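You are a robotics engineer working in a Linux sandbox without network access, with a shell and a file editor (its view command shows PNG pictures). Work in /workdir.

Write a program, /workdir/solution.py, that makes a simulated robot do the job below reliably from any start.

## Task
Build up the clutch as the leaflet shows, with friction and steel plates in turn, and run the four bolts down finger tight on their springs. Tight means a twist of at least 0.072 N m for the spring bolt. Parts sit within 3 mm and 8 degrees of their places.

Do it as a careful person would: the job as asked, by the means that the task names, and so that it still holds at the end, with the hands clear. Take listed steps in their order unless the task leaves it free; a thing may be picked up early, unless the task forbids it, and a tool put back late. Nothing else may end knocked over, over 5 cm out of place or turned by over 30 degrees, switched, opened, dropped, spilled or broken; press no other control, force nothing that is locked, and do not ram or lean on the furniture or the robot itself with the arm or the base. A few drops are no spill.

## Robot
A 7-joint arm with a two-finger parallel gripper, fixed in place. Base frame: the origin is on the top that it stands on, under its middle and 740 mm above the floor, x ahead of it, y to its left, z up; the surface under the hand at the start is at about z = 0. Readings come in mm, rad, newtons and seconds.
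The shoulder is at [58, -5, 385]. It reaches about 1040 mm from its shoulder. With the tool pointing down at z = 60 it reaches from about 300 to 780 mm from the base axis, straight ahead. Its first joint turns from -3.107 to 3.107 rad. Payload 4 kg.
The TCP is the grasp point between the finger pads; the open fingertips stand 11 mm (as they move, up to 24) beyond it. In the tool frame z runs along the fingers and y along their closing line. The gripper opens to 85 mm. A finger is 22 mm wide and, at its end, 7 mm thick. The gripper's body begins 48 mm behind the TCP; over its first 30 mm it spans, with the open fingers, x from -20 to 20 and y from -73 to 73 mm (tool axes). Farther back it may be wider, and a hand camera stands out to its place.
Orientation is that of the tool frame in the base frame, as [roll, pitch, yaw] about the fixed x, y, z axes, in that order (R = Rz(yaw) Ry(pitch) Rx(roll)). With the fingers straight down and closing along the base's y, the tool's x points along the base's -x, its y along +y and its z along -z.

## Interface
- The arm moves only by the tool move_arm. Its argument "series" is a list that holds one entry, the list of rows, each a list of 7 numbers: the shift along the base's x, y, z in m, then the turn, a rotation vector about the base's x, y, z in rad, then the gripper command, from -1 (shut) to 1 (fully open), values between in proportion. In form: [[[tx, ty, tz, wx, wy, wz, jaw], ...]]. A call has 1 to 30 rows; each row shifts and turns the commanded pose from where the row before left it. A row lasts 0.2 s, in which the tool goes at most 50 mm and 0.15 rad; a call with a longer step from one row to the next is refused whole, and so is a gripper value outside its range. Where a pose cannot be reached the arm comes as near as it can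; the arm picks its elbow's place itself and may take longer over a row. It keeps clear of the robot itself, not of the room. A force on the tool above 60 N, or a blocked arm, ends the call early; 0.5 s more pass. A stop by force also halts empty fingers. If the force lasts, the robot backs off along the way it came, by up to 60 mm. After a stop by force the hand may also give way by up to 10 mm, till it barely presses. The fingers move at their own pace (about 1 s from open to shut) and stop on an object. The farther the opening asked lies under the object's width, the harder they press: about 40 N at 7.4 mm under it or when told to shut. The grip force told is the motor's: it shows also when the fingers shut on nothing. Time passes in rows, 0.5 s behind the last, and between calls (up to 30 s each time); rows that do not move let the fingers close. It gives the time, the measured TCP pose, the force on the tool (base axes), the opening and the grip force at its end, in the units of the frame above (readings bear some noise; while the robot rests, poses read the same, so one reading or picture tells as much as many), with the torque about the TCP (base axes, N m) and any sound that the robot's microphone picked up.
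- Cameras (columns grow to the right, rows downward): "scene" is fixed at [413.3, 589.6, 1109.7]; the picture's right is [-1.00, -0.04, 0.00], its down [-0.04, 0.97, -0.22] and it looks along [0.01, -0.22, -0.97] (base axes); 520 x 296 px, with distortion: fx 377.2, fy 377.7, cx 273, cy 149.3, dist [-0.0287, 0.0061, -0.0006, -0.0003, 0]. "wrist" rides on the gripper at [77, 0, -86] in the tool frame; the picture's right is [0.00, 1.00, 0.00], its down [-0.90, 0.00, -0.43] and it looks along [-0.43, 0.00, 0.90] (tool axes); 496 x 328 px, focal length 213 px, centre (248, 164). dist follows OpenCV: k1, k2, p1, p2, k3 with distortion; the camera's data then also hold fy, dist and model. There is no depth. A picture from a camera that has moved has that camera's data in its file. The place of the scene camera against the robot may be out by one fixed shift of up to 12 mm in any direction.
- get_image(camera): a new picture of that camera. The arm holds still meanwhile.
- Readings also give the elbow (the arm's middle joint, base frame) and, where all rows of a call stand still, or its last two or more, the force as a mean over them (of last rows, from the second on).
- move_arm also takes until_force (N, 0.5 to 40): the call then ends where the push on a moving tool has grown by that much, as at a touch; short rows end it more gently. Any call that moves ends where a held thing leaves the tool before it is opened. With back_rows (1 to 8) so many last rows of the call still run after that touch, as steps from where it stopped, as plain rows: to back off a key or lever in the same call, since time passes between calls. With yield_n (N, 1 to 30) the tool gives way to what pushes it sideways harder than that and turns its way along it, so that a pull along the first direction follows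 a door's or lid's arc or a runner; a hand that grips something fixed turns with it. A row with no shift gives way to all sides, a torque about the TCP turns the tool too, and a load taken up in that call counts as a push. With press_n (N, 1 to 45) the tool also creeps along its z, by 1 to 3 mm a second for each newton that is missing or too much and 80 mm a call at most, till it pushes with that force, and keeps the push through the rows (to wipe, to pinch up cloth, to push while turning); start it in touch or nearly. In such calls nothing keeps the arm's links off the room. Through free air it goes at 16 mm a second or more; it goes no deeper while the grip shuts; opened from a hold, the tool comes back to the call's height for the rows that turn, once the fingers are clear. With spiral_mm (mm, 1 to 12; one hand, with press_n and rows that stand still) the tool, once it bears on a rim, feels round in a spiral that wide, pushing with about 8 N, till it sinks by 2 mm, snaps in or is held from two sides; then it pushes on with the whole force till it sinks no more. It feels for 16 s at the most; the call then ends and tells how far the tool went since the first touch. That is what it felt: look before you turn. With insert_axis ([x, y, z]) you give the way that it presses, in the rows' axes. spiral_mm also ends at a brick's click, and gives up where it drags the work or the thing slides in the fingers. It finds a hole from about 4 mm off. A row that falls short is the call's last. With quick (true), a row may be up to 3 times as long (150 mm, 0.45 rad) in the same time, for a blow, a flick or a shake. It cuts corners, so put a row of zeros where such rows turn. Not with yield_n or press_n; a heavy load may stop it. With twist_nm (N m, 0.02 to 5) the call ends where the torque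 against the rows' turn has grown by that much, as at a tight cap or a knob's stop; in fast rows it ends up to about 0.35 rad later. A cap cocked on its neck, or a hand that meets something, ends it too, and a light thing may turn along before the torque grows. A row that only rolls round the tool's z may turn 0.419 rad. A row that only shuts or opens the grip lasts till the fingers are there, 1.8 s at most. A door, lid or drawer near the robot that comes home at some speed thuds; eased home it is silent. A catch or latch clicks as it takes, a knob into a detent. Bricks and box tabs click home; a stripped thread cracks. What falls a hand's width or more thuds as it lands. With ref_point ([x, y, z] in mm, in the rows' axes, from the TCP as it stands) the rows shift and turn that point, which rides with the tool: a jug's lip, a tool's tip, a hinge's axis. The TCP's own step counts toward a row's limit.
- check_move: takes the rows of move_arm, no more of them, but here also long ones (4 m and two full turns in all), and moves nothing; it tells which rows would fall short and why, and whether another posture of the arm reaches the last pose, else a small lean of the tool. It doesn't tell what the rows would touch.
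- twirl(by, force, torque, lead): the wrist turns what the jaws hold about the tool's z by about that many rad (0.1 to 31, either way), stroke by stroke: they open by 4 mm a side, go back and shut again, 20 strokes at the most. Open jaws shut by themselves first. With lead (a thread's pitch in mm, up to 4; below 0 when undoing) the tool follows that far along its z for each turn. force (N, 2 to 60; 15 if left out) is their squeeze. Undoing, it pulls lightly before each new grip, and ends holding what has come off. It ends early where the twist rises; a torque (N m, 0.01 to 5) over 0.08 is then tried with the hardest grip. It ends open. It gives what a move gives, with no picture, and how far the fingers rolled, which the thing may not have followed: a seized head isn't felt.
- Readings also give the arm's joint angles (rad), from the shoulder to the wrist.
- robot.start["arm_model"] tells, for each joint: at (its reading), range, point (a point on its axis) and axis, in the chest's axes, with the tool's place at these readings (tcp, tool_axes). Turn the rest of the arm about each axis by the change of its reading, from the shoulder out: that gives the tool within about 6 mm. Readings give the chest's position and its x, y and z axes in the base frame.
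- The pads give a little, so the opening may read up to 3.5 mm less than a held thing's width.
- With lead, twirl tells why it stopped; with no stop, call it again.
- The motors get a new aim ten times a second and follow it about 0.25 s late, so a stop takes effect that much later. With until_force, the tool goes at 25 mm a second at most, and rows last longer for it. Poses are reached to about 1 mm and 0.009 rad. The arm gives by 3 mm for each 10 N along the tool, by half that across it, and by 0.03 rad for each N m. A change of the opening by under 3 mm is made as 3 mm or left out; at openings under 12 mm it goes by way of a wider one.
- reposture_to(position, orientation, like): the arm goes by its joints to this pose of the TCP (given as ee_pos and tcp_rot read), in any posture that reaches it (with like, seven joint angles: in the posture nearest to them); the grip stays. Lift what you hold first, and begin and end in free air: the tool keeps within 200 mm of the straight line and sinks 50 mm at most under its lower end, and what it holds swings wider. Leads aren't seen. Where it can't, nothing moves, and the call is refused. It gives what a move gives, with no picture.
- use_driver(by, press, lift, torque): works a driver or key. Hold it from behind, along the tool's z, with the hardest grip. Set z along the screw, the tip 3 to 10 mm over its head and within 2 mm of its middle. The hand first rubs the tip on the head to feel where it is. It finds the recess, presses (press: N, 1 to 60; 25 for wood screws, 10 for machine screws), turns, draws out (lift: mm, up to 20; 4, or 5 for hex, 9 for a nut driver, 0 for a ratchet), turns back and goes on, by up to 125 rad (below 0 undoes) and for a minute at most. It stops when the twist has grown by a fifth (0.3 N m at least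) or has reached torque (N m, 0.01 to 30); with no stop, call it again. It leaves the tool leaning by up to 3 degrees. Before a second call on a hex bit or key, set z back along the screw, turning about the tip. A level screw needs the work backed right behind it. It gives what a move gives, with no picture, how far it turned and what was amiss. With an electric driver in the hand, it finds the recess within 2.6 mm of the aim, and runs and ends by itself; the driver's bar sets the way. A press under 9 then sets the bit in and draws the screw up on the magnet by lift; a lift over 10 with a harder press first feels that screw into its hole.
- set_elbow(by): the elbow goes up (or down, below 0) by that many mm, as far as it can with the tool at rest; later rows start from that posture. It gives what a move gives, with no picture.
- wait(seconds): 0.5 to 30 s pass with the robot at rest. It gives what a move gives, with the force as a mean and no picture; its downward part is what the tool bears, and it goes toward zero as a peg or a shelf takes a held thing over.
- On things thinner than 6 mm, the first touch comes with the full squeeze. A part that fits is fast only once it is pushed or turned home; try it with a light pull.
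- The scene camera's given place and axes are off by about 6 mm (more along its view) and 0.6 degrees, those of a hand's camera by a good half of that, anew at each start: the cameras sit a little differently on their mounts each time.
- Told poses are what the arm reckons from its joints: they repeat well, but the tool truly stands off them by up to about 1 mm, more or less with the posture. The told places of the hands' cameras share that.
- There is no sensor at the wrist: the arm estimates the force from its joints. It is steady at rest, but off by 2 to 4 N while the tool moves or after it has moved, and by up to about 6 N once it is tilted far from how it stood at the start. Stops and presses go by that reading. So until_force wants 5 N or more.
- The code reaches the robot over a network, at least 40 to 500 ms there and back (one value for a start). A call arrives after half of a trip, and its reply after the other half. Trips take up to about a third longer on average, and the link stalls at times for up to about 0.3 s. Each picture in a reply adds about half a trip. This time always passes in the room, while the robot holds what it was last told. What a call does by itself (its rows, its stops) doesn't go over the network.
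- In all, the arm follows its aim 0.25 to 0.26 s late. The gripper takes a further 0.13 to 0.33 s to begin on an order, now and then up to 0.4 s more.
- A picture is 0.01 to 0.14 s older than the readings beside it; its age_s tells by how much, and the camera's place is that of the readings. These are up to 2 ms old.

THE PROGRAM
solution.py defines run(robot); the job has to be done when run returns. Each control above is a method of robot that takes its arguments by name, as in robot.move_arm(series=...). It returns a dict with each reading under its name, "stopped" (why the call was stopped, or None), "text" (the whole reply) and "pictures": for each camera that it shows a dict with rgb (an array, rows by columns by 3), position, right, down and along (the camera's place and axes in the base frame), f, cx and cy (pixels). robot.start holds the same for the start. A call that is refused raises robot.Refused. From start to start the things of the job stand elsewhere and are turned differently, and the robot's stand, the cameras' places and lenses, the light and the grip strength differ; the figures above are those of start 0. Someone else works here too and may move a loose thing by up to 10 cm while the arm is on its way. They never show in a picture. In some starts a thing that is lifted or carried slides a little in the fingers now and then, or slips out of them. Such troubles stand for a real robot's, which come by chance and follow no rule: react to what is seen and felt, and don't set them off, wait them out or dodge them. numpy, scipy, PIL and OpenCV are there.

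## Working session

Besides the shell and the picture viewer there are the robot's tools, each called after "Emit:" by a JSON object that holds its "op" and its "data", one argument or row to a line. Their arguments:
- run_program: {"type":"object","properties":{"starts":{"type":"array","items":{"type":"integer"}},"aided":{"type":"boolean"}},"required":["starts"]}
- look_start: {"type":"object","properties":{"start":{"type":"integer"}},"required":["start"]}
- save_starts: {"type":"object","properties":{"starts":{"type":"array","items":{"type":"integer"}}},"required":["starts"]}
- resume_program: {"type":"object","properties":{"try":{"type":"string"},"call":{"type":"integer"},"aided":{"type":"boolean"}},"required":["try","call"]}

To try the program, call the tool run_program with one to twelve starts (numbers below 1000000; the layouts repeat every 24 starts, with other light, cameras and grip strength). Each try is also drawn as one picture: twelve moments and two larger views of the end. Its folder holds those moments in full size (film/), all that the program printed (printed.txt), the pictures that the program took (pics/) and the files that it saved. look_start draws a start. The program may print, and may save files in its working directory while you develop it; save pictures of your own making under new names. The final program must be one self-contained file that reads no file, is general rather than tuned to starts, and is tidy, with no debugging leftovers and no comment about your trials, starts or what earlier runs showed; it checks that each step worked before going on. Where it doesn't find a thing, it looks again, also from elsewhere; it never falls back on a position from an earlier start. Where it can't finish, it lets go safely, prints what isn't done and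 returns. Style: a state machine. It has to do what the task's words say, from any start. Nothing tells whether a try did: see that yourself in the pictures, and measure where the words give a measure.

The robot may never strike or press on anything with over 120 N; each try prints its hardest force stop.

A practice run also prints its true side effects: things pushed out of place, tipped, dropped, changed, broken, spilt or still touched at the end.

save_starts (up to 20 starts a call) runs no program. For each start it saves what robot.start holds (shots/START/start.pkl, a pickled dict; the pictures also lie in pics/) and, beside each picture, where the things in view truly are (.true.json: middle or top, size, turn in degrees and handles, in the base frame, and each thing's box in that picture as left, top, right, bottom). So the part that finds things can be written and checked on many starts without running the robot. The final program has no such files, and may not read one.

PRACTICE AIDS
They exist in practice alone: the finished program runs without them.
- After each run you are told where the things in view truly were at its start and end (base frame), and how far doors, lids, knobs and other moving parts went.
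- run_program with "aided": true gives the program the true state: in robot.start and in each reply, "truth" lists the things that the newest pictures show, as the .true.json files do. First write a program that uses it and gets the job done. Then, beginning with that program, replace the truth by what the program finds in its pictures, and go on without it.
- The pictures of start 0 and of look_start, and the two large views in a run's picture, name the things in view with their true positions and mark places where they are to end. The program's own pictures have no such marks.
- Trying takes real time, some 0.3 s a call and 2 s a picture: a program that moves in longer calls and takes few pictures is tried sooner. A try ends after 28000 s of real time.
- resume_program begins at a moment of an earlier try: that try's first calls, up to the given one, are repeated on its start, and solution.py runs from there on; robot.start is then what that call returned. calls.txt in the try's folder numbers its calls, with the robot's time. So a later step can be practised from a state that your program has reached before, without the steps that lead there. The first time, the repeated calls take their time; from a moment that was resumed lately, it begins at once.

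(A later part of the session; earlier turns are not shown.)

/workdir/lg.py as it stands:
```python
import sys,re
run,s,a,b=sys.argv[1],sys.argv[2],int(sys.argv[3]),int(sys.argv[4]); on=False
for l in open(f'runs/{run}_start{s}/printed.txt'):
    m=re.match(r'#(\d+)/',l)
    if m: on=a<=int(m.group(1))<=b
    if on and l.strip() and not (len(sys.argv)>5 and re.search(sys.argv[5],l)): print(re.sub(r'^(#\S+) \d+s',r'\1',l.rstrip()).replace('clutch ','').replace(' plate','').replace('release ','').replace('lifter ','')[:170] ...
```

View /workdir/v/a.png

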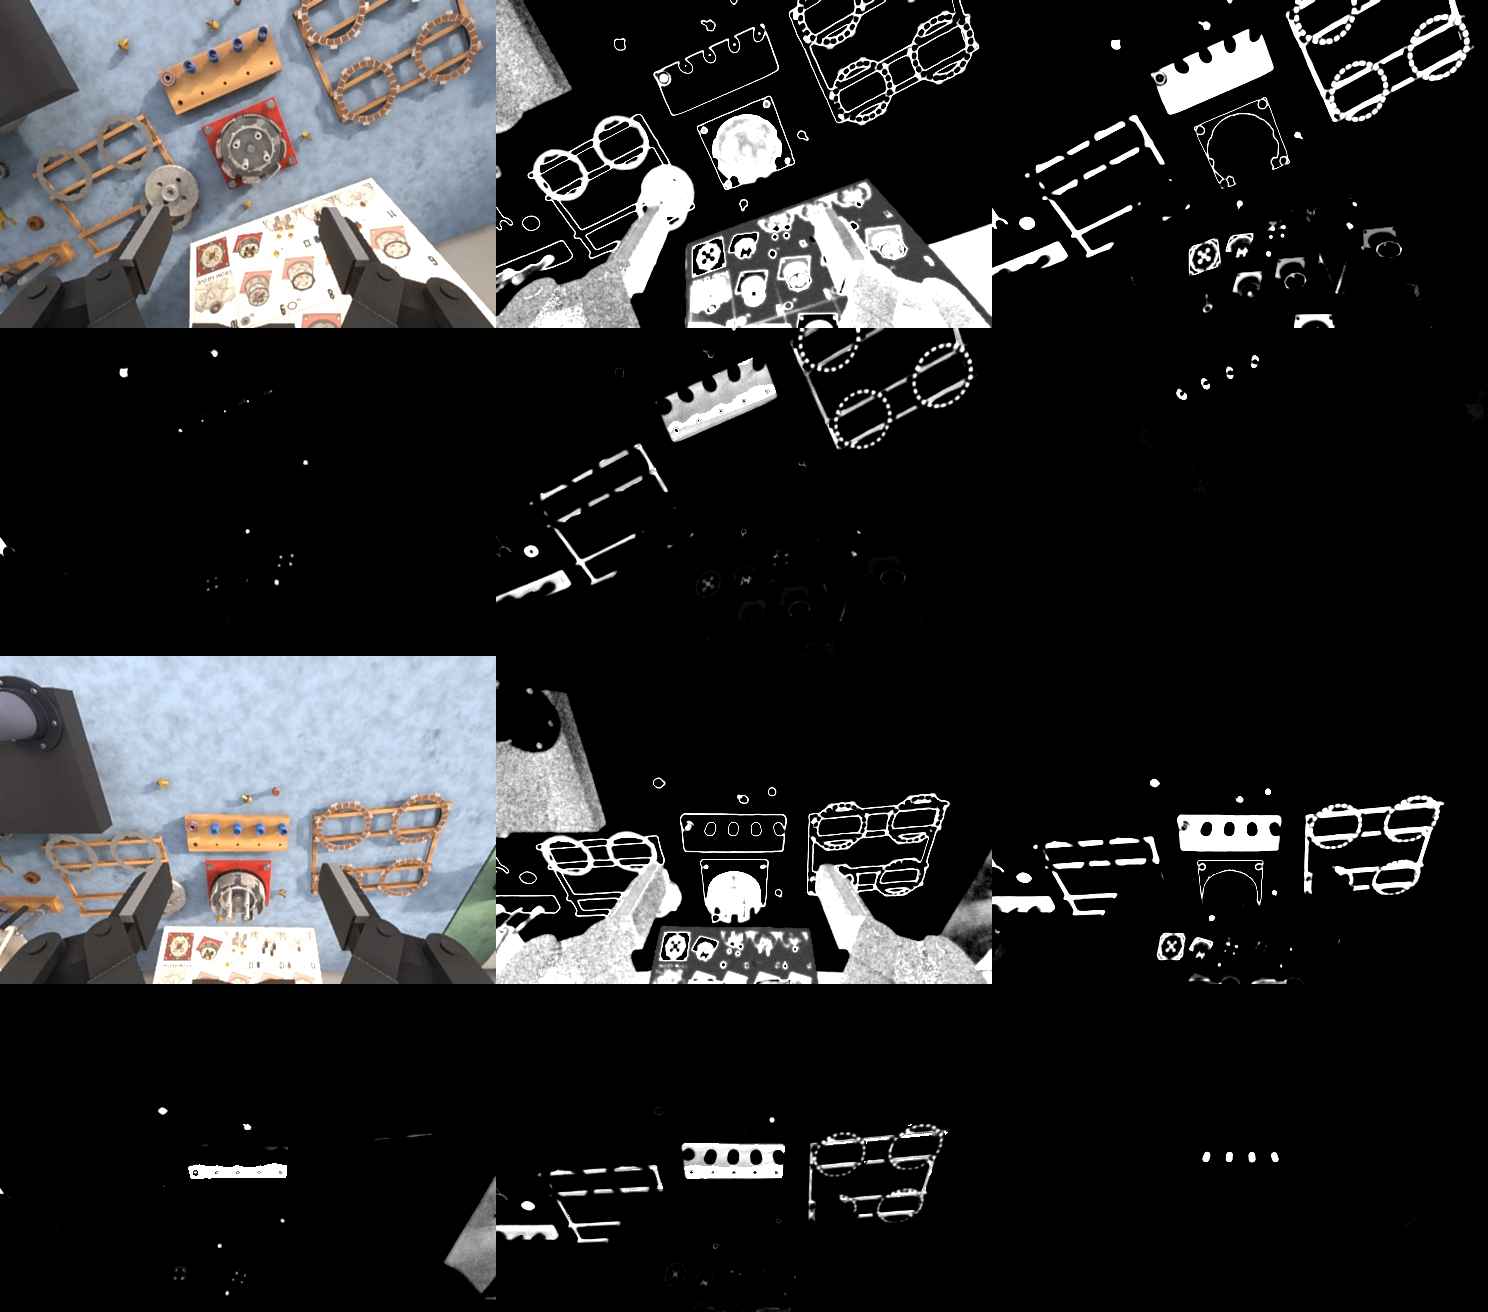

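Emit:
{"op": "run_program", "data": {
  "starts": [253,1004,1050,1035,1096,1083,1044,1116,1012,1016,1002,1031],
  "aided": true
}}

```text
start 253: the program ran to its end; ended at 2416 s after 950 calls; force stops 0; side effects: none; picture: runs/038_start253/film.png
truly, at the start (base frame, mm): friction plate middle [135.0, 820.0, 14.0], turned -61.0 degrees; steel plate middle [220.0, 210.0, 13.0], turned -74.0 degrees; friction plate middle [153.0, 665.0, 14.0], turned -61.0 degrees; steel plate middle [232.0, 62.0, 13.0], turned -52.0 degrees; friction plate middle [290.0, 838.0, 14.0], turned -61.0 degrees; steel plate middle [375.0, 222.0, 13.0], turned -30.0 degrees; friction plate middle [308.0, 683.0, 14.0], turned -61.0 degrees; clutch pressure plate middle [345.0, 253.0, 23.0], turned 81.0 degrees; release bearing middle [147.0, 348.0, 24.0], turned -90.0 degrees; lifter pin middle [73.0, 516.0, 12.0], turned -88.0 degrees; clutch spring middle [147.0, 532.0, 34.0], turned -90.0 degrees; clutch spring middle [147.0, 486.0, 34.0], turned -90.0 degrees; clutch spring middle [147.0, 440.0, 34.0], turned -90.0 degrees; clutch spring middle [147.0, 394.0, 34.0], turned -90.0 degrees; spring bolt middle [346.0, 553.0, 10.0], turned 153.0 degrees; spring bolt middle [90.0, 457.0, 10.0], turned 109.0 degrees
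truly, at the end (base frame, mm): friction plate middle [320.0, 440.0, 57.0], turned -45.0 degrees; clutch pressure plate middle [320.0, 440.0, 67.0], turned -1.0 degrees; release bearing middle [320.0, 440.0, 76.0], turned -73.0 degrees; lifter pin middle [320.0, 440.0, 79.0], turned -102.0 degrees; spring bolt middle [300.0, 460.0, 89.0], turned -12.0 degrees; spring bolt middle [340.0, 420.0, 88.0], turned -120.0 degrees; spring bolt middle [340.0, 460.0, 88.0], turned -39.0 degrees; spring bolt middle [300.0, 420.0, 88.0], turned 4.0 degrees; spring block middle [170.0, 440.0, 14.0], turned -90.0 degrees; clutch leaflet middle [575.0, 439.0, 133.0], turned -91.0 degrees; steel plate rest middle [304.0, 142.0, 6.0], turned -85.0 degrees; friction plate rest middle [221.0, 751.0, 6.0], turned -83.0 degrees

start 1004: the program ran to its end; ended at 2523 s after 976 calls; force stops 0; side effects: none; picture: runs/038_start1004/film.png
truly, at the start (base frame, mm): friction plate middle [671.0, 362.0, 14.0], turned -156.0 degrees; steel plate middle [93.0, 425.0, 13.0], turned -180.0 degrees; friction plate middle [515.0, 357.0, 14.0], turned -156.0 degrees; steel plate middle [-52.0, 453.0, 13.0], turned -158.0 degrees; friction plate middle [676.0, 206.0, 14.0], turned -156.0 degrees; steel plate middle [64.0, 272.0, 13.0], turned -136.0 degrees; friction plate middle [520.0, 201.0, 14.0], turned -156.0 degrees; clutch pressure plate middle [-51.0, 275.0, 21.0], turned 106.0 degrees; release bearing middle [198.0, 403.0, 24.0], turned -180.0 degrees; lifter pin middle [286.0, 119.0, 12.0], turned 30.0 degrees; clutch spring middle [382.0, 403.0, 34.0], turned 180.0 degrees; clutch spring middle [336.0, 403.0, 34.0], turned 180.0 degrees; clutch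 spring middle [290.0, 403.0, 34.0], turned 180.0 degrees; clutch spring middle [244.0, 403.0, 34.0], turned 180.0 degrees; spring bolt middle [341.0, 454.0, 10.0], turned -69.0 degrees; spring bolt middle [196.0, 291.0, 10.0], turned -96.0 degrees
truly, at the end (base frame, mm): friction plate middle [290.0, 230.0, 57.0], turned 0.0 degrees; clutch pressure plate middle [289.0, 230.0, 67.0], turned 0.0 degrees; release bearing middle [289.0, 230.0, 76.0], turned 149.0 degrees; lifter pin middle [289.0, 230.0, 79.0], turned -1.0 degrees; spring bolt middle [270.0, 250.0, 88.0], turned 9.0 degrees; spring bolt middle [270.0, 210.0, 88.0], turned 70.0 degrees; spring bolt middle [310.0, 250.0, 88.0], turned 50.0 degrees; spring bolt middle [310.0, 210.0, 88.0], turned -8.0 degrees; spring block middle [290.0, 380.0, 14.0], turned -180.0 degrees; clutch leaflet middle [388.0, -10.0, 133.0], turned -180.0 degrees; steel plate rest middle [6.0, 363.0, 6.0], turned 169.0 degrees; friction plate rest middle [595.0, 282.0, 6.0], turned -178.0 degrees
truly, parts that move: brown mailer right inner wall turns from 90 (shut) to 0 (open) degrees: 0 at the start, 0 to 0 on the way, 0 at the end

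start 1050: the program ran to its end; ended at 2379 s after 867 calls; force stops 0; side effects: none; picture: runs/038_start1050/film.png
truly, at the start (base frame, mm): friction plate middle [774.0, 451.0, 14.0], turned -102.0 degrees; steel plate middle [367.0, -12.0, 13.0], turned -119.0 degrees; friction plate middle [685.0, 323.0, 14.0], turned -102.0 degrees; steel plate middle [271.0, -124.0, 13.0], turned -97.0 degrees; friction plate middle [902.0, 362.0, 14.0], turned -102.0 degrees; steel plate middle [486.0, -113.0, 13.0], turned -75.0 degrees; friction plate middle [813.0, 234.0, 14.0], turned -102.0 degrees; clutch pressure plate middle [418.0, -307.0, 16.0], turned -6.0 degrees; release bearing middle [421.0, 142.0, 24.0], turned -135.0 degrees; lifter pin middle [739.0, 82.0, 12.0], turned -37.0 degrees; clutch spring middle [551.0, 272.0, 34.0], turned -135.0 degrees; clutch spring middle [518.0, 240.0, 34.0], turned -135.0 degrees; clutch spring middle [486.0, 207.0, 34.0], turned -135.0 degrees; clutch spring middle [453.0, 175.0, 34.0], turned -135.0 degrees; spring bolt middle [519.0, 379.0, 10.0], turned -158.0 degrees; spring bolt middle [398.0, 278.0, 10.0], turned 164.0 degrees
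truly, at the end (base frame, mm): friction plate middle [608.0, 84.0, 57.0], turned -90.0 degrees; clutch pressure plate middle [608.0, 85.0, 67.0], turned 45.0 degrees; release bearing middle [608.0, 86.0, 76.0], turned -102.0 degrees; lifter pin middle [608.0, 86.0, 79.0], turned -23.0 degrees; spring bolt middle [636.0, 85.0, 88.0], turned -4.0 degrees; spring bolt middle [608.0, 57.0, 88.0], turned 44.0 degrees; spring bolt middle [580.0, 85.0, 88.0], turned 12.0 degrees; spring bolt middle [608.0, 113.0, 89.0], turned -49.0 degrees; spring block middle [502.0, 191.0, 14.0], turned -135.0 degrees; clutch leaflet middle [811.0, -78.0, 133.0], turned -136.0 degrees; steel plate rest middle [378.0, -118.0, 6.0], turned -130.0 degrees; friction plate rest middle [793.0, 342.0, 6.0], turned -125.0 degrees

start 1035: the program ran to its end; ended at 2403 s after 927 calls; force stops 0; side effects: none; picture: runs/038_start1035/film.png
truly, at the start (base frame, mm): friction plate middle [766.0, 378.0, 14.0], turned -120.0 degrees; steel plate middle [317.0, -40.0, 13.0], turned -129.0 degrees; friction plate middle [641.0, 284.0, 14.0], turned -120.0 degrees; steel plate middle [204.0, -136.0, 13.0], turned -107.0 degrees; friction plate middle [860.0, 253.0, 14.0], turned -120.0 degrees; steel plate middle [418.0, -159.0, 13.0], turned -85.0 degrees; friction plate middle [735.0, 159.0, 14.0], turned -120.0 degrees; clutch pressure plate middle [384.0, -120.0, 23.0], turned -95.0 degrees; release bearing middle [350.0, 71.0, 24.0], turned -135.0 degrees; lifter pin middle [344.0, 239.0, 12.0], turned 134.0 degrees; clutch spring middle [480.0, 202.0, 34.0], turned -135.0 degrees; clutch spring middle [448.0, 169.0, 34.0], turned -135.0 degrees; clutch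 spring middle [415.0, 136.0, 34.0], turned -135.0 degrees; clutch spring middle [383.0, 104.0, 34.0], turned -135.0 degrees; spring bolt middle [607.0, -93.0, 10.0], turned -39.0 degrees; spring bolt middle [554.0, 127.0, 10.0], turned 157.0 degrees
truly, at the end (base frame, mm): friction plate middle [537.0, 14.0, 57.0], turned -90.0 degrees; clutch pressure plate middle [537.0, 14.0, 67.0], turned -135.0 degrees; release bearing middle [537.0, 14.0, 76.0], turned -121.0 degrees; lifter pin middle [537.0, 14.0, 79.0], turned 120.0 degrees; spring bolt middle [509.0, 14.0, 88.0], turned 13.0 degrees; spring bolt middle [537.0, 42.0, 89.0], turned 43.0 degrees; spring bolt middle [537.0, -14.0, 88.0], turned 139.0 degrees; spring bolt middle [565.0, 14.0, 88.0], turned -71.0 degrees; spring block middle [432.0, 120.0, 14.0], turned -135.0 degrees; clutch leaflet middle [661.0, -220.0, 133.0], turned -136.0 degrees; steel plate rest middle [311.0, -147.0, 6.0], turned -140.0 degrees; friction plate rest middle [751.0, 268.0, 6.0], turned -143.0 degrees

start 1096: the program ran to its end; ended at 2459 s after 948 calls; force stops 0; side effects: none; picture: runs/038_start1096/film.png
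truly, at the start (base frame, mm): friction plate middle [785.0, -245.0, 14.0], turned -167.0 degrees; steel plate middle [193.0, -206.0, 13.0], turned -170.0 degrees; friction plate middle [631.0, -219.0, 14.0], turned -167.0 degrees; steel plate middle [45.0, -204.0, 13.0], turned -148.0 degrees; friction plate middle [759.0, -398.0, 14.0], turned -167.0 degrees; steel plate middle [192.0, -362.0, 13.0], turned -126.0 degrees; friction plate middle [605.0, -373.0, 14.0], turned -167.0 degrees; clutch pressure plate middle [88.0, -443.0, 15.0], turned 33.0 degrees; release bearing middle [298.0, -197.0, 24.0], turned -180.0 degrees; lifter pin middle [504.0, -354.0, 12.0], turned -108.0 degrees; clutch spring middle [482.0, -197.0, 34.0], turned -180.0 degrees; clutch spring middle [436.0, -197.0, 34.0], turned -180.0 degrees; clutch spring middle [390.0, -197.0, 34.0], turned -180.0 degrees; clutch spring middle [344.0, -197.0, 34.0], turned -180.0 degrees; spring bolt middle [423.0, -271.0, 7.0], turned -12.0 degrees; spring bolt middle [478.0, -337.0, 12.0], turned 35.0 degrees
truly, at the end (base frame, mm): friction plate middle [390.0, -370.0, 57.0], turned -136.0 degrees; clutch pressure plate middle [390.0, -370.0, 67.0], turned 90.0 degrees; release bearing middle [390.0, -369.0, 76.0], turned -167.0 degrees; lifter pin middle [390.0, -369.0, 79.0], turned -124.0 degrees; spring bolt middle [410.0, -390.0, 88.0], turned -85.0 degrees; spring bolt middle [410.0, -350.0, 89.0], turned -178.0 degrees; spring bolt middle [370.0, -390.0, 88.0], turned -106.0 degrees; spring bolt middle [370.0, -350.0, 88.0], turned 161.0 degrees; spring block middle [390.0, -221.0, 14.0], turned -180.0 degrees; clutch leaflet middle [390.0, -624.0, 133.0], turned 180.0 degrees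; steel plate rest middle [119.0, -283.0, 6.0], turned 179.0 degrees; friction plate rest middle [695.0, -309.0, 6.0], turned 171.0 degrees

start 1083: the program ran to its end; ended at 2248 s after 934 calls; force stops 0; side effects: none; picture: runs/038_start1083/film.png
truly, at the start (base frame, mm): friction plate middle [766.0, 378.0, 14.0], turned -120.0 degrees; steel plate middle [317.0, -40.0, 13.0], turned -129.0 degrees; friction plate middle [641.0, 284.0, 14.0], turned -120.0 degrees; steel plate middle [204.0, -136.0, 13.0], turned -107.0 degrees; friction plate middle [860.0, 253.0, 14.0], turned -120.0 degrees; steel plate middle [418.0, -159.0, 13.0], turned -85.0 degrees; friction plate middle [735.0, 159.0, 14.0], turned -120.0 degrees; clutch pressure plate middle [384.0, -120.0, 23.0], turned -95.0 degrees; release bearing middle [350.0, 71.0, 24.0], turned -135.0 degrees; lifter pin middle [344.0, 239.0, 12.0], turned 134.0 degrees; clutch spring middle [480.0, 202.0, 34.0], turned -135.0 degrees; clutch spring middle [448.0, 169.0, 34.0], turned -135.0 degrees; clutch spring middle [415.0, 136.0, 34.0], turned -135.0 degrees; clutch spring middle [383.0, 104.0, 34.0], turned -135.0 degrees; spring bolt middle [607.0, -93.0, 10.0], turned -39.0 degrees; spring bolt middle [554.0, 127.0, 10.0], turned 157.0 degrees
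truly, at the end (base frame, mm): friction plate middle [537.0, 14.0, 57.0], turned -90.0 degrees; clutch pressure plate middle [537.0, 14.0, 67.0], turned -135.0 degrees; release bearing middle [537.0, 14.0, 76.0], turned -121.0 degrees; lifter pin middle [537.0, 14.0, 79.0], turned 79.0 degrees; spring bolt middle [537.0, 42.0, 89.0], turned 64.0 degrees; spring bolt middle [537.0, -14.0, 88.0], turned 97.0 degrees; spring bolt middle [509.0, 14.0, 88.0], turned 130.0 degrees; spring bolt middle [565.0, 14.0, 88.0], turned 17.0 degrees; spring block middle [431.0, 120.0, 14.0], turned -135.0 degrees; clutch leaflet middle [661.0, -220.0, 133.0], turned -136.0 degrees; steel plate rest middle [311.0, -148.0, 6.0], turned -140.0 degrees; friction plate rest middle [751.0, 268.0, 6.0], turned -143.0 degrees

start 1044: the program ran to its end; ended at 2228 s after 932 calls; force stops 0; side effects: none; picture: runs/038_start1044/film.png
truly, at the start (base frame, mm): friction plate middle [613.0, 430.0, 14.0], turned -127.0 degrees; steel plate middle [261.0, -57.0, 13.0], turned -122.0 degrees; friction plate middle [479.0, 351.0, 14.0], turned -127.0 degrees; steel plate middle [161.0, -166.0, 13.0], turned -100.0 degrees; friction plate middle [693.0, 296.0, 14.0], turned -127.0 degrees; steel plate middle [376.0, -163.0, 13.0], turned -78.0 degrees; friction plate middle [559.0, 216.0, 14.0], turned -127.0 degrees; clutch pressure plate middle [353.0, -326.0, 9.0], turned -28.0 degrees; release bearing middle [293.0, 56.0, 24.0], turned -134.0 degrees; clutch spring middle [421.0, 188.0, 34.0], turned -134.0 degrees; clutch spring middle [389.0, 155.0, 34.0], turned -134.0 degrees; clutch spring middle [357.0, 122.0, 34.0], turned -134.0 degrees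; clutch spring middle [325.0, 89.0, 34.0], turned -134.0 degrees; spring bolt middle [389.0, -30.0, 12.0], turned -102.0 degrees; spring bolt middle [531.0, 123.0, 10.0], turned 161.0 degrees; spring bolt middle [497.0, -86.0, 10.0], turned -45.0 degrees
truly, at the end (base frame, mm): friction plate middle [467.0, 14.0, 57.0], turned -135.0 degrees; clutch pressure plate middle [466.0, 14.0, 67.0], turned 45.0 degrees; release bearing middle [466.0, 14.0, 76.0], turned -121.0 degrees; lifter pin middle [466.0, 14.0, 79.0], turned -80.0 degrees; spring bolt middle [467.0, -14.0, 88.0], turned -47.0 degrees; spring bolt middle [495.0, 14.0, 88.0], turned 101.0 degrees; spring bolt middle [439.0, 14.0, 88.0], turned 63.0 degrees; spring bolt middle [467.0, 42.0, 89.0], turned -18.0 degrees; spring block middle [374.0, 106.0, 14.0], turned -134.0 degrees; clutch leaflet middle [643.0, -166.0, 133.0], turned -136.0 degrees; steel plate rest middle [268.0, -165.0, 6.0], turned -133.0 degrees

start 1116: the program ran to its end; ended at 2270 s after 959 calls; force stops 0; side effects: none; picture: runs/038_start1116/film.png
truly, at the start (base frame, mm): friction plate middle [613.0, 430.0, 14.0], turned -127.0 degrees; steel plate middle [261.0, -57.0, 13.0], turned -122.0 degrees; friction plate middle [479.0, 351.0, 14.0], turned -127.0 degrees; steel plate middle [161.0, -166.0, 13.0], turned -100.0 degrees; friction plate middle [693.0, 296.0, 14.0], turned -127.0 degrees; steel plate middle [376.0, -163.0, 13.0], turned -78.0 degrees; friction plate middle [559.0, 216.0, 14.0], turned -127.0 degrees; clutch pressure plate middle [353.0, -326.0, 9.0], turned -28.0 degrees; release bearing middle [293.0, 56.0, 24.0], turned -134.0 degrees; lifter pin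 middle [242.0, 208.0, 12.0], turned -36.0 degrees; clutch spring middle [421.0, 188.0, 34.0], turned -134.0 degrees; clutch spring middle [389.0, 155.0, 34.0], turned -134.0 degrees; clutch spring middle [357.0, 122.0, 34.0], turned -134.0 degrees; clutch spring middle [325.0, 89.0, 34.0], turned -134.0 degrees; spring bolt middle [389.0, -30.0, 12.0], turned -102.0 degrees; spring bolt middle [531.0, 123.0, 10.0], turned 161.0 degrees
truly, at the end (base frame, mm): friction plate middle [466.0, 14.0, 57.0], turned -135.0 degrees; clutch pressure plate middle [466.0, 14.0, 67.0], turned 45.0 degrees; release bearing middle [466.0, 14.0, 76.0], turned -121.0 degrees; lifter pin middle [466.0, 14.0, 79.0], turned -80.0 degrees; spring bolt middle [467.0, -14.0, 88.0], turned 178.0 degrees; spring bolt middle [495.0, 14.0, 88.0], turned 121.0 degrees; spring bolt middle [439.0, 14.0, 88.0], turned 66.0 degrees; spring bolt middle [467.0, 42.0, 89.0], turned 83.0 degrees; spring block middle [374.0, 106.0, 14.0], turned -134.0 degrees; clutch leaflet middle [643.0, -166.0, 133.0], turned -136.0 degrees; steel plate rest middle [268.0, -165.0, 6.0], turned -133.0 degrees

start 1012: the program ran to its end; ended at 2464 s after 896 calls; force stops 0; side effects: none; picture: runs/038_start1012/film.png
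truly, at the start (base frame, mm): friction plate middle [241.0, 811.0, 14.0], turned -87.0 degrees; steel plate middle [263.0, 162.0, 13.0], turned -73.0 degrees; friction plate middle [189.0, 664.0, 14.0], turned -87.0 degrees; steel plate middle [278.0, 15.0, 13.0], turned -51.0 degrees; friction plate middle [388.0, 759.0, 14.0], turned -87.0 degrees; steel plate middle [418.0, 178.0, 13.0], turned -29.0 degrees; friction plate middle [336.0, 612.0, 14.0], turned -87.0 degrees; clutch pressure plate middle [311.0, 100.0, 23.0], turned 87.0 degrees; release bearing middle [206.0, 279.0, 24.0], turned -89.0 degrees; lifter pin middle [348.0, 321.0, 20.0], turned -169.0 degrees; spring bolt middle [497.0, 370.0, 10.0], turned 8.0 degrees; spring bolt middle [404.0, 505.0, 10.0], turned 123.0 degrees; spring bolt middle [291.0, 346.0, 10.0], turned -122.0 degrees; spring bolt middle [141.0, 361.0, 10.0], turned 68.0 degrees; clutch leaflet middle [626.0, 377.0, 133.0], turned -89.0 degrees; steel plate rest middle [348.0, 96.0, 6.0], turned -84.0 degrees
truly, at the end (base frame, mm): friction plate middle [370.0, 390.0, 57.0], turned -45.0 degrees; clutch pressure plate middle [370.0, 390.0, 67.0], turned 90.0 degrees; release bearing middle [370.0, 389.0, 76.0], turned -77.0 degrees; lifter pin middle [370.0, 389.0, 79.0], turned 80.0 degrees; spring bolt middle [350.0, 370.0, 88.0], turned -113.0 degrees; spring bolt middle [350.0, 410.0, 89.0], turned 20.0 degrees; spring bolt middle [390.0, 370.0, 88.0], turned -146.0 degrees; spring bolt middle [390.0, 410.0, 88.0], turned -92.0 degrees; spring block middle [227.0, 372.0, 14.0], turned -88.0 degrees; clutch leaflet middle [626.0, 377.0, 133.0], turned -89.0 degrees; steel plate rest middle [348.0, 96.0, 6.0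], turned -84.0 degrees

start 1016: the program ran to its end; ended at 2349 s after 899 calls; force stops 0; side effects: none; picture: runs/038_start1016/film.png
truly, at the start (base frame, mm): friction plate middle [206.0, 200.0, 14.0], turned -43.0 degrees; steel plate middle [554.0, -321.0, 13.0], turned -34.0 degrees; friction plate middle [270.0, 58.0, 14.0], turned -43.0 degrees; steel plate middle [660.0, -425.0, 13.0], turned -12.0 degrees; friction plate middle [348.0, 265.0, 14.0], turned -43.0 degrees; steel plate middle [664.0, -209.0, 13.0], turned 10.0 degrees; friction plate middle [412.0, 123.0, 14.0], turned -43.0 degrees; clutch pressure plate middle [660.0, -441.0, 23.0], turned 52.0 degrees; release bearing middle [494.0, -216.0, 24.0], turned -45.0 degrees; lifter pin middle [336.0, -222.0, 12.0], turned -52.0 degrees; clutch spring middle [364.0, -86.0, 34.0], turned -45.0 degrees; clutch spring middle [397.0, -118.0, 34.0], turned -45.0 degrees; clutch spring middle [429.0, -151.0, 34.0], turned -45.0 degrees; clutch spring middle [462.0, -183.0, 34.0], turned -45.0 degrees; spring bolt middle [535.0, 53.0, 18.0], turned -111.0 degrees; spring bolt middle [623.0, 67.0, 10.0], turned -30.0 degrees
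truly, at the end (base frame, mm): friction plate middle [552.0, -28.0, 57.0], turned -46.0 degrees; clutch pressure plate middle [552.0, -28.0, 67.0], turned 135.0 degrees; release bearing middle [552.0, -28.0, 76.0], turned -57.0 degrees; lifter pin middle [552.0, -28.0, 79.0], turned -22.0 degrees; spring bolt middle [524.0, -28.0, 89.0], turned 158.0 degrees; spring bolt middle [580.0, -28.0, 89.0], turned 152.0 degrees; spring bolt middle [552.0, 0.0, 88.0], turned 139.0 degrees; spring bolt middle [552.0, -56.0, 88.0], turned 75.0 degrees; clutch leaflet middle [731.0, 151.0, 133.0], turned -45.0 degrees; spring block middle [445.0, -134.0, 14.0], turned -45.0 degrees; friction plate rest middle [308.0, 166.0, 6.0], turned -66.0 degrees; steel plate rest middle [662.0, -317.0, 6.0], turned -45.0 degrees

start 1002: the program ran to its end; ended at 826 s after 364 calls; force stops 0; side effects: none; picture: runs/038_start1002/film.png
truly, at the start (base frame, mm): friction plate middle [774.0, 451.0, 14.0], turned -102.0 degrees; steel plate middle [367.0, -12.0, 13.0], turned -119.0 degrees; friction plate middle [685.0, 323.0, 14.0], turned -102.0 degrees; steel plate middle [271.0, -124.0, 13.0], turned -97.0 degrees; friction plate middle [902.0, 362.0, 14.0], turned -102.0 degrees; steel plate middle [486.0, -113.0, 13.0], turned -75.0 degrees; friction plate middle [813.0, 234.0, 14.0], turned -102.0 degrees; clutch pressure plate middle [418.0, -307.0, 16.0], turned -6.0 degrees; release bearing middle [421.0, 142.0, 24.0], turned -135.0 degrees; lifter pin middle [739.0, 82.0, 12.0], turned -37.0 degrees; clutch spring middle [551.0, 272.0, 34.0], turned -135.0 degrees; clutch spring middle [518.0, 240.0, 34.0], turned -135.0 degrees; clutch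 spring middle [486.0, 207.0, 34.0], turned -135.0 degrees; clutch spring middle [453.0, 175.0, 34.0], turned -135.0 degrees; spring bolt middle [519.0, 379.0, 10.0], turned -158.0 degrees; spring bolt middle [398.0, 278.0, 10.0], turned 164.0 degrees
truly, at the end (base frame, mm): friction plate middle [608.0, 85.0, 48.0], turned -90.0 degrees; steel plate middle [608.0, 84.0, 50.0], turned -135.0 degrees; friction plate middle [608.0, 84.0, 66.0], turned -135.0 degrees; steel plate middle [271.0, -124.0, 13.0], turned -97.0 degrees; friction plate middle [655.0, 132.0, 40.0], turned -83.0 degrees; clutch pressure plate middle [418.0, -307.0, 16.0], turned -6.0 degrees; release bearing middle [421.0, 142.0, 24.0], turned -135.0 degrees; lifter pin middle [739.0, 82.0, 12.0], turned -37.0 degrees; clutch spring middle [551.0, 272.0, 34.0], turned -135.0 degrees; clutch spring middle [518.0, 240.0, 34.0], turned -135.0 degrees; clutch spring middle [486.0, 207.0, 34.0], turned -135.0 degrees; clutch spring middle [453.0, 175.0, 34.0], turned -135.0 degrees; spring bolt middle [519.0, 379.0, 10.0], turned -158.0 degrees; spring bolt middle [398.0, 278.0, 10.0], turned 164.0 degrees; spring bolt middle [358.0, 229.0, 10.0], turned -133.0 degrees; spring bolt middle [469.0, 45.0, 10.0], turned 96.0 degrees

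start 1031: the program ran to its end; ended at 2321 s after 925 calls; force stops 0; side effects: none; picture: runs/038_start1031/film.png
truly, at the start (base frame, mm): friction plate middle [197.0, 717.0, 14.0], turned -69.0 degrees; steel plate middle [262.0, 135.0, 13.0], turned -83.0 degrees; friction plate middle [193.0, 561.0, 14.0], turned -69.0 degrees; steel plate middle [250.0, -12.0, 13.0], turned -61.0 degrees; friction plate middle [353.0, 713.0, 14.0], turned -69.0 degrees; steel plate middle [418.0, 123.0, 13.0], turned -39.0 degrees; friction plate middle [349.0, 557.0, 14.0], turned -69.0 degrees; clutch pressure plate middle [411.0, 171.0, 23.0], turned -40.0 degrees; release bearing middle [198.0, 235.0, 24.0], turned -94.0 degrees; lifter pin middle [476.0, 276.0, 12.0], turned -67.0 degrees; clutch spring middle [211.0, 418.0, 34.0], turned -94.0 degrees; clutch spring middle [208.0, 372.0, 34.0], turned -94.0 degrees; clutch spring middle [205.0, 326.0, 34.0], turned -94.0 degrees; clutch spring middle [201.0, 281.0, 34.0], turned -94.0 degrees; spring bolt middle [455.0, 440.0, 10.0], turned -122.0 degrees; spring bolt middle [309.0, 396.0, 18.0], turned -146.0 degrees
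truly, at the end (base frame, mm): friction plate middle [370.0, 340.0, 57.0], turned -90.0 degrees; clutch pressure plate middle [370.0, 340.0, 67.0], turned 0.0 degrees; release bearing middle [370.0, 339.0, 76.0], turned -64.0 degrees; lifter pin middle [370.0, 339.0, 79.0], turned -67.0 degrees; spring bolt middle [350.0, 320.0, 88.0], turned -82.0 degrees; spring bolt middle [390.0, 320.0, 88.0], turned -1.0 degrees; spring bolt middle [390.0, 360.0, 88.0], turned -72.0 degrees; spring bolt middle [350.0, 360.0, 89.0], turned 28.0 degrees; clutch leaflet middle [611.0, 356.0, 133.0], turned -90.0 degrees; spring block middle [227.0, 325.0, 14.0], turned -93.0 degrees; steel plate rest middle [334.0, 56.0, 6.0], turned -94.0 degrees; friction plate rest middle [273.0, 637.0, 6.0], turned -91.0 degrees
```

```bash
cd /workdir; cat summ.py | head -30; python summ.py 038 | cut -c1-420; python lg.py 038 1002 100 400 | cut -c1-200 | head -150
```

```text
import sys,glob,re,collections
run=sys.argv[1]
for d in sorted(glob.glob(f'runs/{run}_start*'),key=lambda d:int(d.split('start')[1])):
    s=d.split('start')[1]
    if len(sys.argv)>2 and s not in sys.argv[2:]: continue
    L=[l.rstrip() for l in open(d+'/printed.txt') if l.strip()]
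    C=collections.OrderedDict()
    for i,l in enumerate(L):
        if l.startswith('Trouble'):
            p=L[i-1]; m=re.match(r"(#\d+/\d+) \S+ !! (\w+) \('?([a-z]*)[^,]*, (\d+)\)",p)
            k=(m.group(2),m.group(4),l[9:90]) if m else ('?','?',l[9:90])
            C.setdefault(k,[]).append(m.group(1) if m else '')
        if re.search(r' check .* False False',l): C.setdefault(('check','',l.split(' check ')[1]),[]).append(l.split()[0])
        if '!!BUG' in l: C.setdefault(('BUG','',''),[]).append(str(i))
    end=[l for l in L if ' end ' in l]
    print(s,'OK' if any(l.startswith('The clutch is') for l in L) else 'FAIL',end[-1] if end else '')
    for k,v in C.items(): print('    ',*k,v[0],'x%d'%len(v) if len(v)>1 else '')
253 OK #950/216 2415s end 18 cpu 109.14
     pick 8 the release bearing was not gripped as planned #295/75 
     inspect 8 the release bearing is not where it was thought to be #306/79 
     put 15 the bolt is not seen in the fingers #619/155 x3
1002 FAIL #364/127 826s end 4 cpu 163.02
     put 4 the part slipped out of the fingers #168/44 
     check  friction plate False False inspect #179/48 x4
     inspect 4 the friction plate is not where it was thought to be #197/56 x4
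     inspect 4 no view of a place #363/127 x26
1004 OK #976/218 2522s end 18 cpu 107.00
     put 14 the part slipped out of the fingers #484/118 
     put 15 the part slipped out of the fingers #669/151 
     inspect 15 the bolt is not where it was thought to be #681/155 
1012 OK #896/197 2463s end 18 cpu 102.22
     put 9 no clear way to a pose #343/83 
1016 OK #899/204 2349s end 18 cpu 95.73
1031 OK #925/215 2320s end 18 cpu 110.46
     learn 0 the arm did not arrive: the arm was blocked (arm near the robot's body); the comm #22/9 
     put 15 the part slipped out of the fingers #667/167 
1035 OK #927/208 2403s end 18 cpu 102.70
     put 16 the bolt has slid in the fingers #748/173 
1044 OK #932/213 2228s end 18 cpu 121.70
     pick 14 the bolt was not gripped as planned #414/113 
     inspect 14 the bolt is not where it was thought to be #426/117 
1050 OK #867/197 2379s end 18 cpu 94.84
     pick 6 the friction plate has slid in the fingers and is put back #221/58 
1083 OK #934/206 2248s end 18 cpu 98.02
1096 OK #948/214 2459s end 18 cpu 115.16
     pick 5 the steel plate has slid in the fingers and is put back #182/51 
     put 12 the part slipped out of the fingers #386/104 
     put 15 the bolt has slid in the fingers #628/154 
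     put 15 the bolt cannot be put on the block as it is held #629/154 x2
     put 16 the bolt has slid in the fingers #794/184 
1116 OK #959/209 2270s end 18 cpu 119.27
#103/29 grip 11.90 12.04 [-0.4 0.6 -0.3 | 0.2 0.1 0.1]
#106/30 hold friction 1 0.73 0.73 [-0.7 -1.1 -0.8 | -0.3 -0.3 -1.2] 11.90
#110/31 hold friction 1 0.74 0.74 [0.2 0.0 -0.3 | -0.1 0.1 -0.0] 11.90
#110/31 drift 0.68 [-0.3 0.3 0.7 | 0.0 0.0 0.1]
#113/31 down False [0.9 -0.8 -0.3 | -0.2 -0.0 -0.1] [-0.9 -1.4 2.4]
#120/33 seat friction 0.52 0.76 [0.0 0.9 1.8 | -0.7 -0.2 0.3]
#120/33 check friction True False choose
#124/35 measure steel 2 0.88 [-238.6 103.5 13.0] 0.00
#124/35 ===== 3 steel [-238.6 103.5 13.0] tilt 0 2
      T steel [-238.6 102.8 13.0] yaw -164 tilt 0
#124/35 plan basket 0.00 w 14.00 24.00 lean 10.00 [0.0 -0.0 16.7] t 2.15
#127/36 hover steel 0.84 [-0.1 -0.5 1.4 | -0.3 -0.2 -0.3]
#130/36 grip 12.20 14.00 [0.8 0.3 0.6 | -0.2 0.1 0.0]
#133/37 hold steel 1 0.75 0.75 [0.3 0.0 -0.1 | 0.1 -0.1 -0.1] 12.20
#137/38 hold steel 1 0.69 0.69 [-0.2 -0.2 0.2 | 0.0 -0.2 0.2] 12.20
#137/38 drift 0.74 [0.3 0.3 0.9 | 0.0 0.0 0.1]
#140/38 down False [0.5 0.1 0.0 | 0.2 0.1 -0.1] [-1.9 0.5 0.1]
#147/40 seat steel 0.62 0.97 [-0.2 -0.3 1.1 | 0.3 0.3 -0.0]
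#147/40 check steel True False choose
#154/42 measure friction 2 0.65 [404.2 -13.3 13.5] 0.00
#154/42 ===== 4 friction [404.2 -13.3 13.5] tilt 0 2
      T friction [403.8 -13.2 14.0] yaw -147 tilt 0
#154/42 plan basket 0.00 w 12.06 22.06 lean 34.17 [0.0 -0.0 21.2] t 1.75
#157/43 hover friction 0.55 [-1.0 0.5 0.7 | 0.3 -0.3 -0.1]
#162/43 grip 11.50 12.06 [-0.8 0.1 0.4 | 0.2 -0.1 0.2]
#165/44 hold friction 2 0.28 0.77 [-4.6 -1.3 -3.3 | 1.9 -1.6 -4.9] 11.50
#168/44 !! put ('friction', 4) tcp [-38.7 -13.7 149.1] w 0.00
Trouble: the part slipped out of the fingers
#175/46 seat friction 0.45 0.06 [-0.2 0.5 -1.1 | -1.2 0.0 0.1]
#179/48 seat friction 0.52 0.03 [-0.1 -0.1 -2.2 | -0.3 0.1 0.0]
#179/48 check friction False False inspect
      T friction [0.1 0.2 48.0] yaw -135 tilt 0
      T friction [0.1 0.2 43.0] yaw 135 tilt 0
#185/50 measure friction 2 0.06 [0.0 -9.6 53.8] 5.39
#187/51 measure friction 3 0.06 [9.1 -1.8 55.0] 2.66
#189/52 measure friction 2 0.00 [10.7 -1.6 47.9] 3.16
#189/52 aslant 0.45 0.66 [52.8 -0.7 49.5] 53.92 True
#189/52 aslant 0.47 0.63 [1.0 91.5 40.7] 55.29 False
#189/52 aslant 0.43 0.63 [21.1 92.1 39.9] 55.10 False
#189/52 aslant 0.44 0.65 [-23.2 91.0 41.6] 55.02 False
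#189/52 aslant 0.34 0.80 [12.7 88.5 58.4] 64.61 True
#189/52 aslant 0.28 0.60 [-1.0 87.1 46.6] 63.35 True
#189/52 aslant 0.38 0.44 [48.3 -1.6 60.7] 51.35 True
#189/52 aslant 0.27 0.64 [29.8 85.8 54.7] 59.28 False
#189/52 aslant 0.42 0.56 [-18.3 69.8 66.9] 51.65 True
#189/52 aslant 0.34 0.51 [-0.9 75.5 54.9] 47.55 True
#189/52 aslant 0.35 0.27 [-11.7 81.8 38.0] 52.52 False
#189/52 aslant 0.47 0.63 [15.0 91.9 40.2] 55.41 False
#189/52 aslant 0.30 0.41 [-14.3 62.8 70.5] 47.25 True
#189/52 aslant 0.31 0.41 [6.1 79.0 48.2] 47.41 False
#193/54 aslant 0.47 0.78 [52.7 -1.7 48.8] 54.94 True
#197/56 aslant 0.18 0.14 [13.8 82.7 50.4] 62.87 True
#197/56 !! inspect ('friction', 4) tcp [1.1 104.8 151.3] w 85.00
Trouble: the friction is not where it was thought to be
#204/59 search [('fri', [59, -459, 21])]
#220/67 search [('fri', [59, -459, 21]), ('fri', [222, 114, 13])]
#224/69 measure friction 2 0.70 [222.5 112.9 13.5] 0.00
#224/69 ===== 4 friction [222.5 112.9 13.5] tilt 0 2
      T friction [223.2 113.3 14.0] yaw -147 tilt 0
#224/69 plan basket 0.00 w 11.70 21.70 lean 5.00 [-0.0 -0.0 16.7] t 2.11
#227/70 hover friction 0.59 [-0.2 1.2 0.9 | 0.3 -0.2 0.1]
#230/70 grip 11.20 11.70 [-0.1 -0.3 -0.8 | -0.5 0.2 0.1]
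#233/71 hold friction 1 0.66 0.66 [-0.1 -0.8 -0.3 | -0.2 0.0 -0.1] 11.20
#237/72 hold friction 1 0.71 0.71 [0.1 -0.3 0.3 | 0.0 -0.3 -0.3] 11.20
#237/72 drift 0.66 [0.0 0.3 0.7 | 0.0 0.0 0.1]
#239/72 down False [0.2 0.3 0.1 | -0.0 -0.1 -0.2] [0.3 1.1 -0.8]
#246/74 seat friction 0.40 0.49 [0.6 -0.0 0.0 | -4.0 -2.4 -0.2]
#251/76 seat friction 0.37 0.69 [2.1 1.7 12.0 | 4.5 -1.3 -41.1]
#251/76 check friction False False inspect
      T friction [0.1 0.2 48.0] yaw -135 tilt 0
      T friction [-0.6 -0.5 66.0] yaw 180 tilt 14
      T friction [0.1 0.2 43.0] yaw 135 tilt 0
#257/78 measure friction 2 0.38 [5.0 -0.3 59.9] 5.54
#259/79 measure friction 3 0.00 [0.3 4.2 20.4] 0.49
#261/80 measure friction 2 0.00 [-18.4 10.4 13.5] 0.00
#261/80 aslant 0.40 0.74 [0.8 0.6 61.9] 15.00 True
#261/80 aslant 0.40 0.66 [65.6 0.8 37.6] 40.80 True
#261/80 aslant 0.41 0.66 [-1.2 0.1 60.9] 24.78 True
#261/80 aslant 0.43 0.75 [0.1 -0.5 62.7] 17.84 True
#261/80 aslant 0.41 0.65 [5.6 87.3 47.0] 55.24 False
#261/80 aslant 0.43 0.63 [19.1 90.5 42.4] 55.48 False
#261/80 aslant 0.47 0.66 [-8.2 80.2 53.4] 51.88 False
#261/80 aslant 0.30 0.61 [2.0 2.3 68.1] 3.37 True
#261/80 aslant 0.38 0.80 [12.4 88.5 58.3] 64.68 True
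#261/80 aslant 0.37 0.49 [4.0 0.4 56.9] 13.20 True
#261/80 aslant 0.32 0.56 [-0.3 -1.8 75.9] 12.82 True
#261/80 aslant 0.32 0.41 [1.9 0.2 78.8] 29.36 True
#261/80 aslant 0.34 0.78 [29.5 94.9 45.1] 64.58 False
#261/80 aslant 0.28 0.63 [-1.4 86.4 48.1] 62.58 True
#267/82 aslant 0.40 0.67 [3.1 -1.0 62.1] 6.73 True
#271/84 aslant 0.21 0.20 [14.2 84.4 53.1] 63.69 True
#271/84 !! inspect ('friction', 4) tcp [1.0 104.8 151.2] w 85.30
Trouble: the friction is not where it was thought to be
#278/87 search [('fri', [59, -459, 21])]
#294/95 search [('fri', [59, -459, 21]), ('fri', [0, 0, 52])]
#298/97 seat friction 0.35 0.61 [-0.1 1.3 4.8 | -0.1 2.2 0.0]
#302/99 seat friction 0.47 0.49 [0.2 0.0 -1.6 | -1.4 1.3 -0.2]
#302/99 check friction False False inspect
      T friction [0.1 0.2 48.0] yaw -135 tilt 0
      T friction [-0.6 -0.5 66.0] yaw 180 tilt 14
      T friction [0.1 0.2 43.0] yaw 135 tilt 0
#306/101 measure friction 2 0.00 [-11.2 21.6 22.1] 2.15
#308/102 measure friction 3 0.00 [3.4 2.7 47.2] 11.77
#310/103 measure friction 2 0.00 [9.4 -10.0 47.9] 1.82
#310/103 aslant 0.44 0.77 [-0.4 0.9 62.9] 17.25 True
#310/103 aslant 0.49 0.73 [64.9 -0.2 39.2] 40.64 True
#310/103 aslant 0.47 0.78 [0.3 -0.5 63.0] 16.15 True
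#310/103 aslant 0.34 0.56 [69.0 -0.6 44.9] 49.69 True
#310/103 aslant 0.39 0.50 [66.5 7.0 34.6] 44.08 True
#310/103 aslant 0.33 0.55 [-0.4 -0.7 72.9] 28.17 True
#310/103 aslant 0.32 0.50 [-1.9 2.5 73.5] 24.21 True
#310/103 aslant 0.33 0.50 [-1.3 1.3 79.0] 32.87 True
#310/103 aslant 0.29 0.55 [-2.4 1.8 79.4] 8.23 True
#310/103 aslant 0.37 0.43 [4.0 -1.6 49.1] 11.34 True
#310/103 aslant 0.30 0.56 [-2.8 -0.6 76.3] 8.84 True
#310/103 aslant 0.48 0.50 [4.7 82.2 49.8] 51.64 False
#310/103 aslant 0.33 0.52 [1.0 0.7 68.8] 21.69 True
#310/103 aslant 0.36 0.66 [4.6 0.7 61.2] 3.35 True
#316/105 aslant 0.42 0.63 [3.4 -0.9 60.7] 6.59 True
#320/107 aslant 0.47 0.76 [64.5 -0.4 37.9] 38.14 True
#320/107 !! inspect ('friction', 4) tcp [69.6 2.7 134.4] w 85.30
Trouble: the friction is not where it was thought to be
#337/115 search [('fri', [59, -459, 21]), ('fri', [0, 0, 52])]
#341/117 seat friction 0.48 0.52 [0.3 0.1 -0.6 | -1.0 0.6 -0.3]
#345/119 seat friction 0.33 0.65 [1.1 0.4 8.3 | 0.3 1.5 0.1]
#345/119 check friction False False inspect
      T friction [0.1 0.2 48.0] yaw -135 tilt 0
      T friction [-0.6 -0.5 66.0] yaw 180 tilt 14
      T friction [0.1 0.2 43.0] yaw 135 tilt 0
#349/121 measure friction 2 0.00 [-12.3 -20.6 9.5] 0.00
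#351/122 measure friction 3 0.00 [-6.6 1.9 10.9] 1.32
#353/123 measure friction 2 0.00 [-4.9 0.9 20.5] 0.32
#353/123 aslant 0.44 0.68 [0.8 -0.5 61.0] 19.13 True
#353/123 aslant 0.50 0.74 [65.2 -0.1 38.9] 40.86 True
#353/123 aslant 0.46 0.77 [0.3 -0.5 62.5] 16.48 True
#353/123 aslant 0.41 0.62 [6.8 82.7 50.7] 52.50 False
#353/123 aslant 0.37 0.62 [24.6 82.8 50.6] 52.49 False
#353/123 aslant 0.34 0.59 [66.2 5.2 38.3] 42.82 True
#353/123 aslant 0.35 0.57 [68.4 -1.1 44.4] 48.49 True
#353/123 aslant 0.42 0.64 [-18.4 82.0 51.6] 52.50 False
#353/123 aslant 0.32 0.55 [-0.9 -0.5 73.4] 27.81 True
#353/123 aslant 0.39 0.46 [2.0 -2.1 46.8] 14.13 False
#353/123 aslant 0.33 0.50 [-3.4 -0.2 78.6] 22.33 True
#353/123 aslant 0.31 0.49 [-5.4 1.2 68.8] 34.68 True
#353/123 aslant 0.29 0.48 [-3.4 1.4 78.4] 1.76 True
#353/123 aslant 0.33 0.51 [-1.7 -2.3 68.0] 19.78 True
#357/125 aslant 0.45 0.74 [64.6 -0.1 37.7] 39.41 True
#362/127 aslant 0.42 0.68 [3.1 -0.1 63.0] 4.43 True
#362/127 !! inspect ('friction', 4) tcp [6.3 5.4 157.1] w 85.30
Trouble: the friction is not where it was thought to be
```

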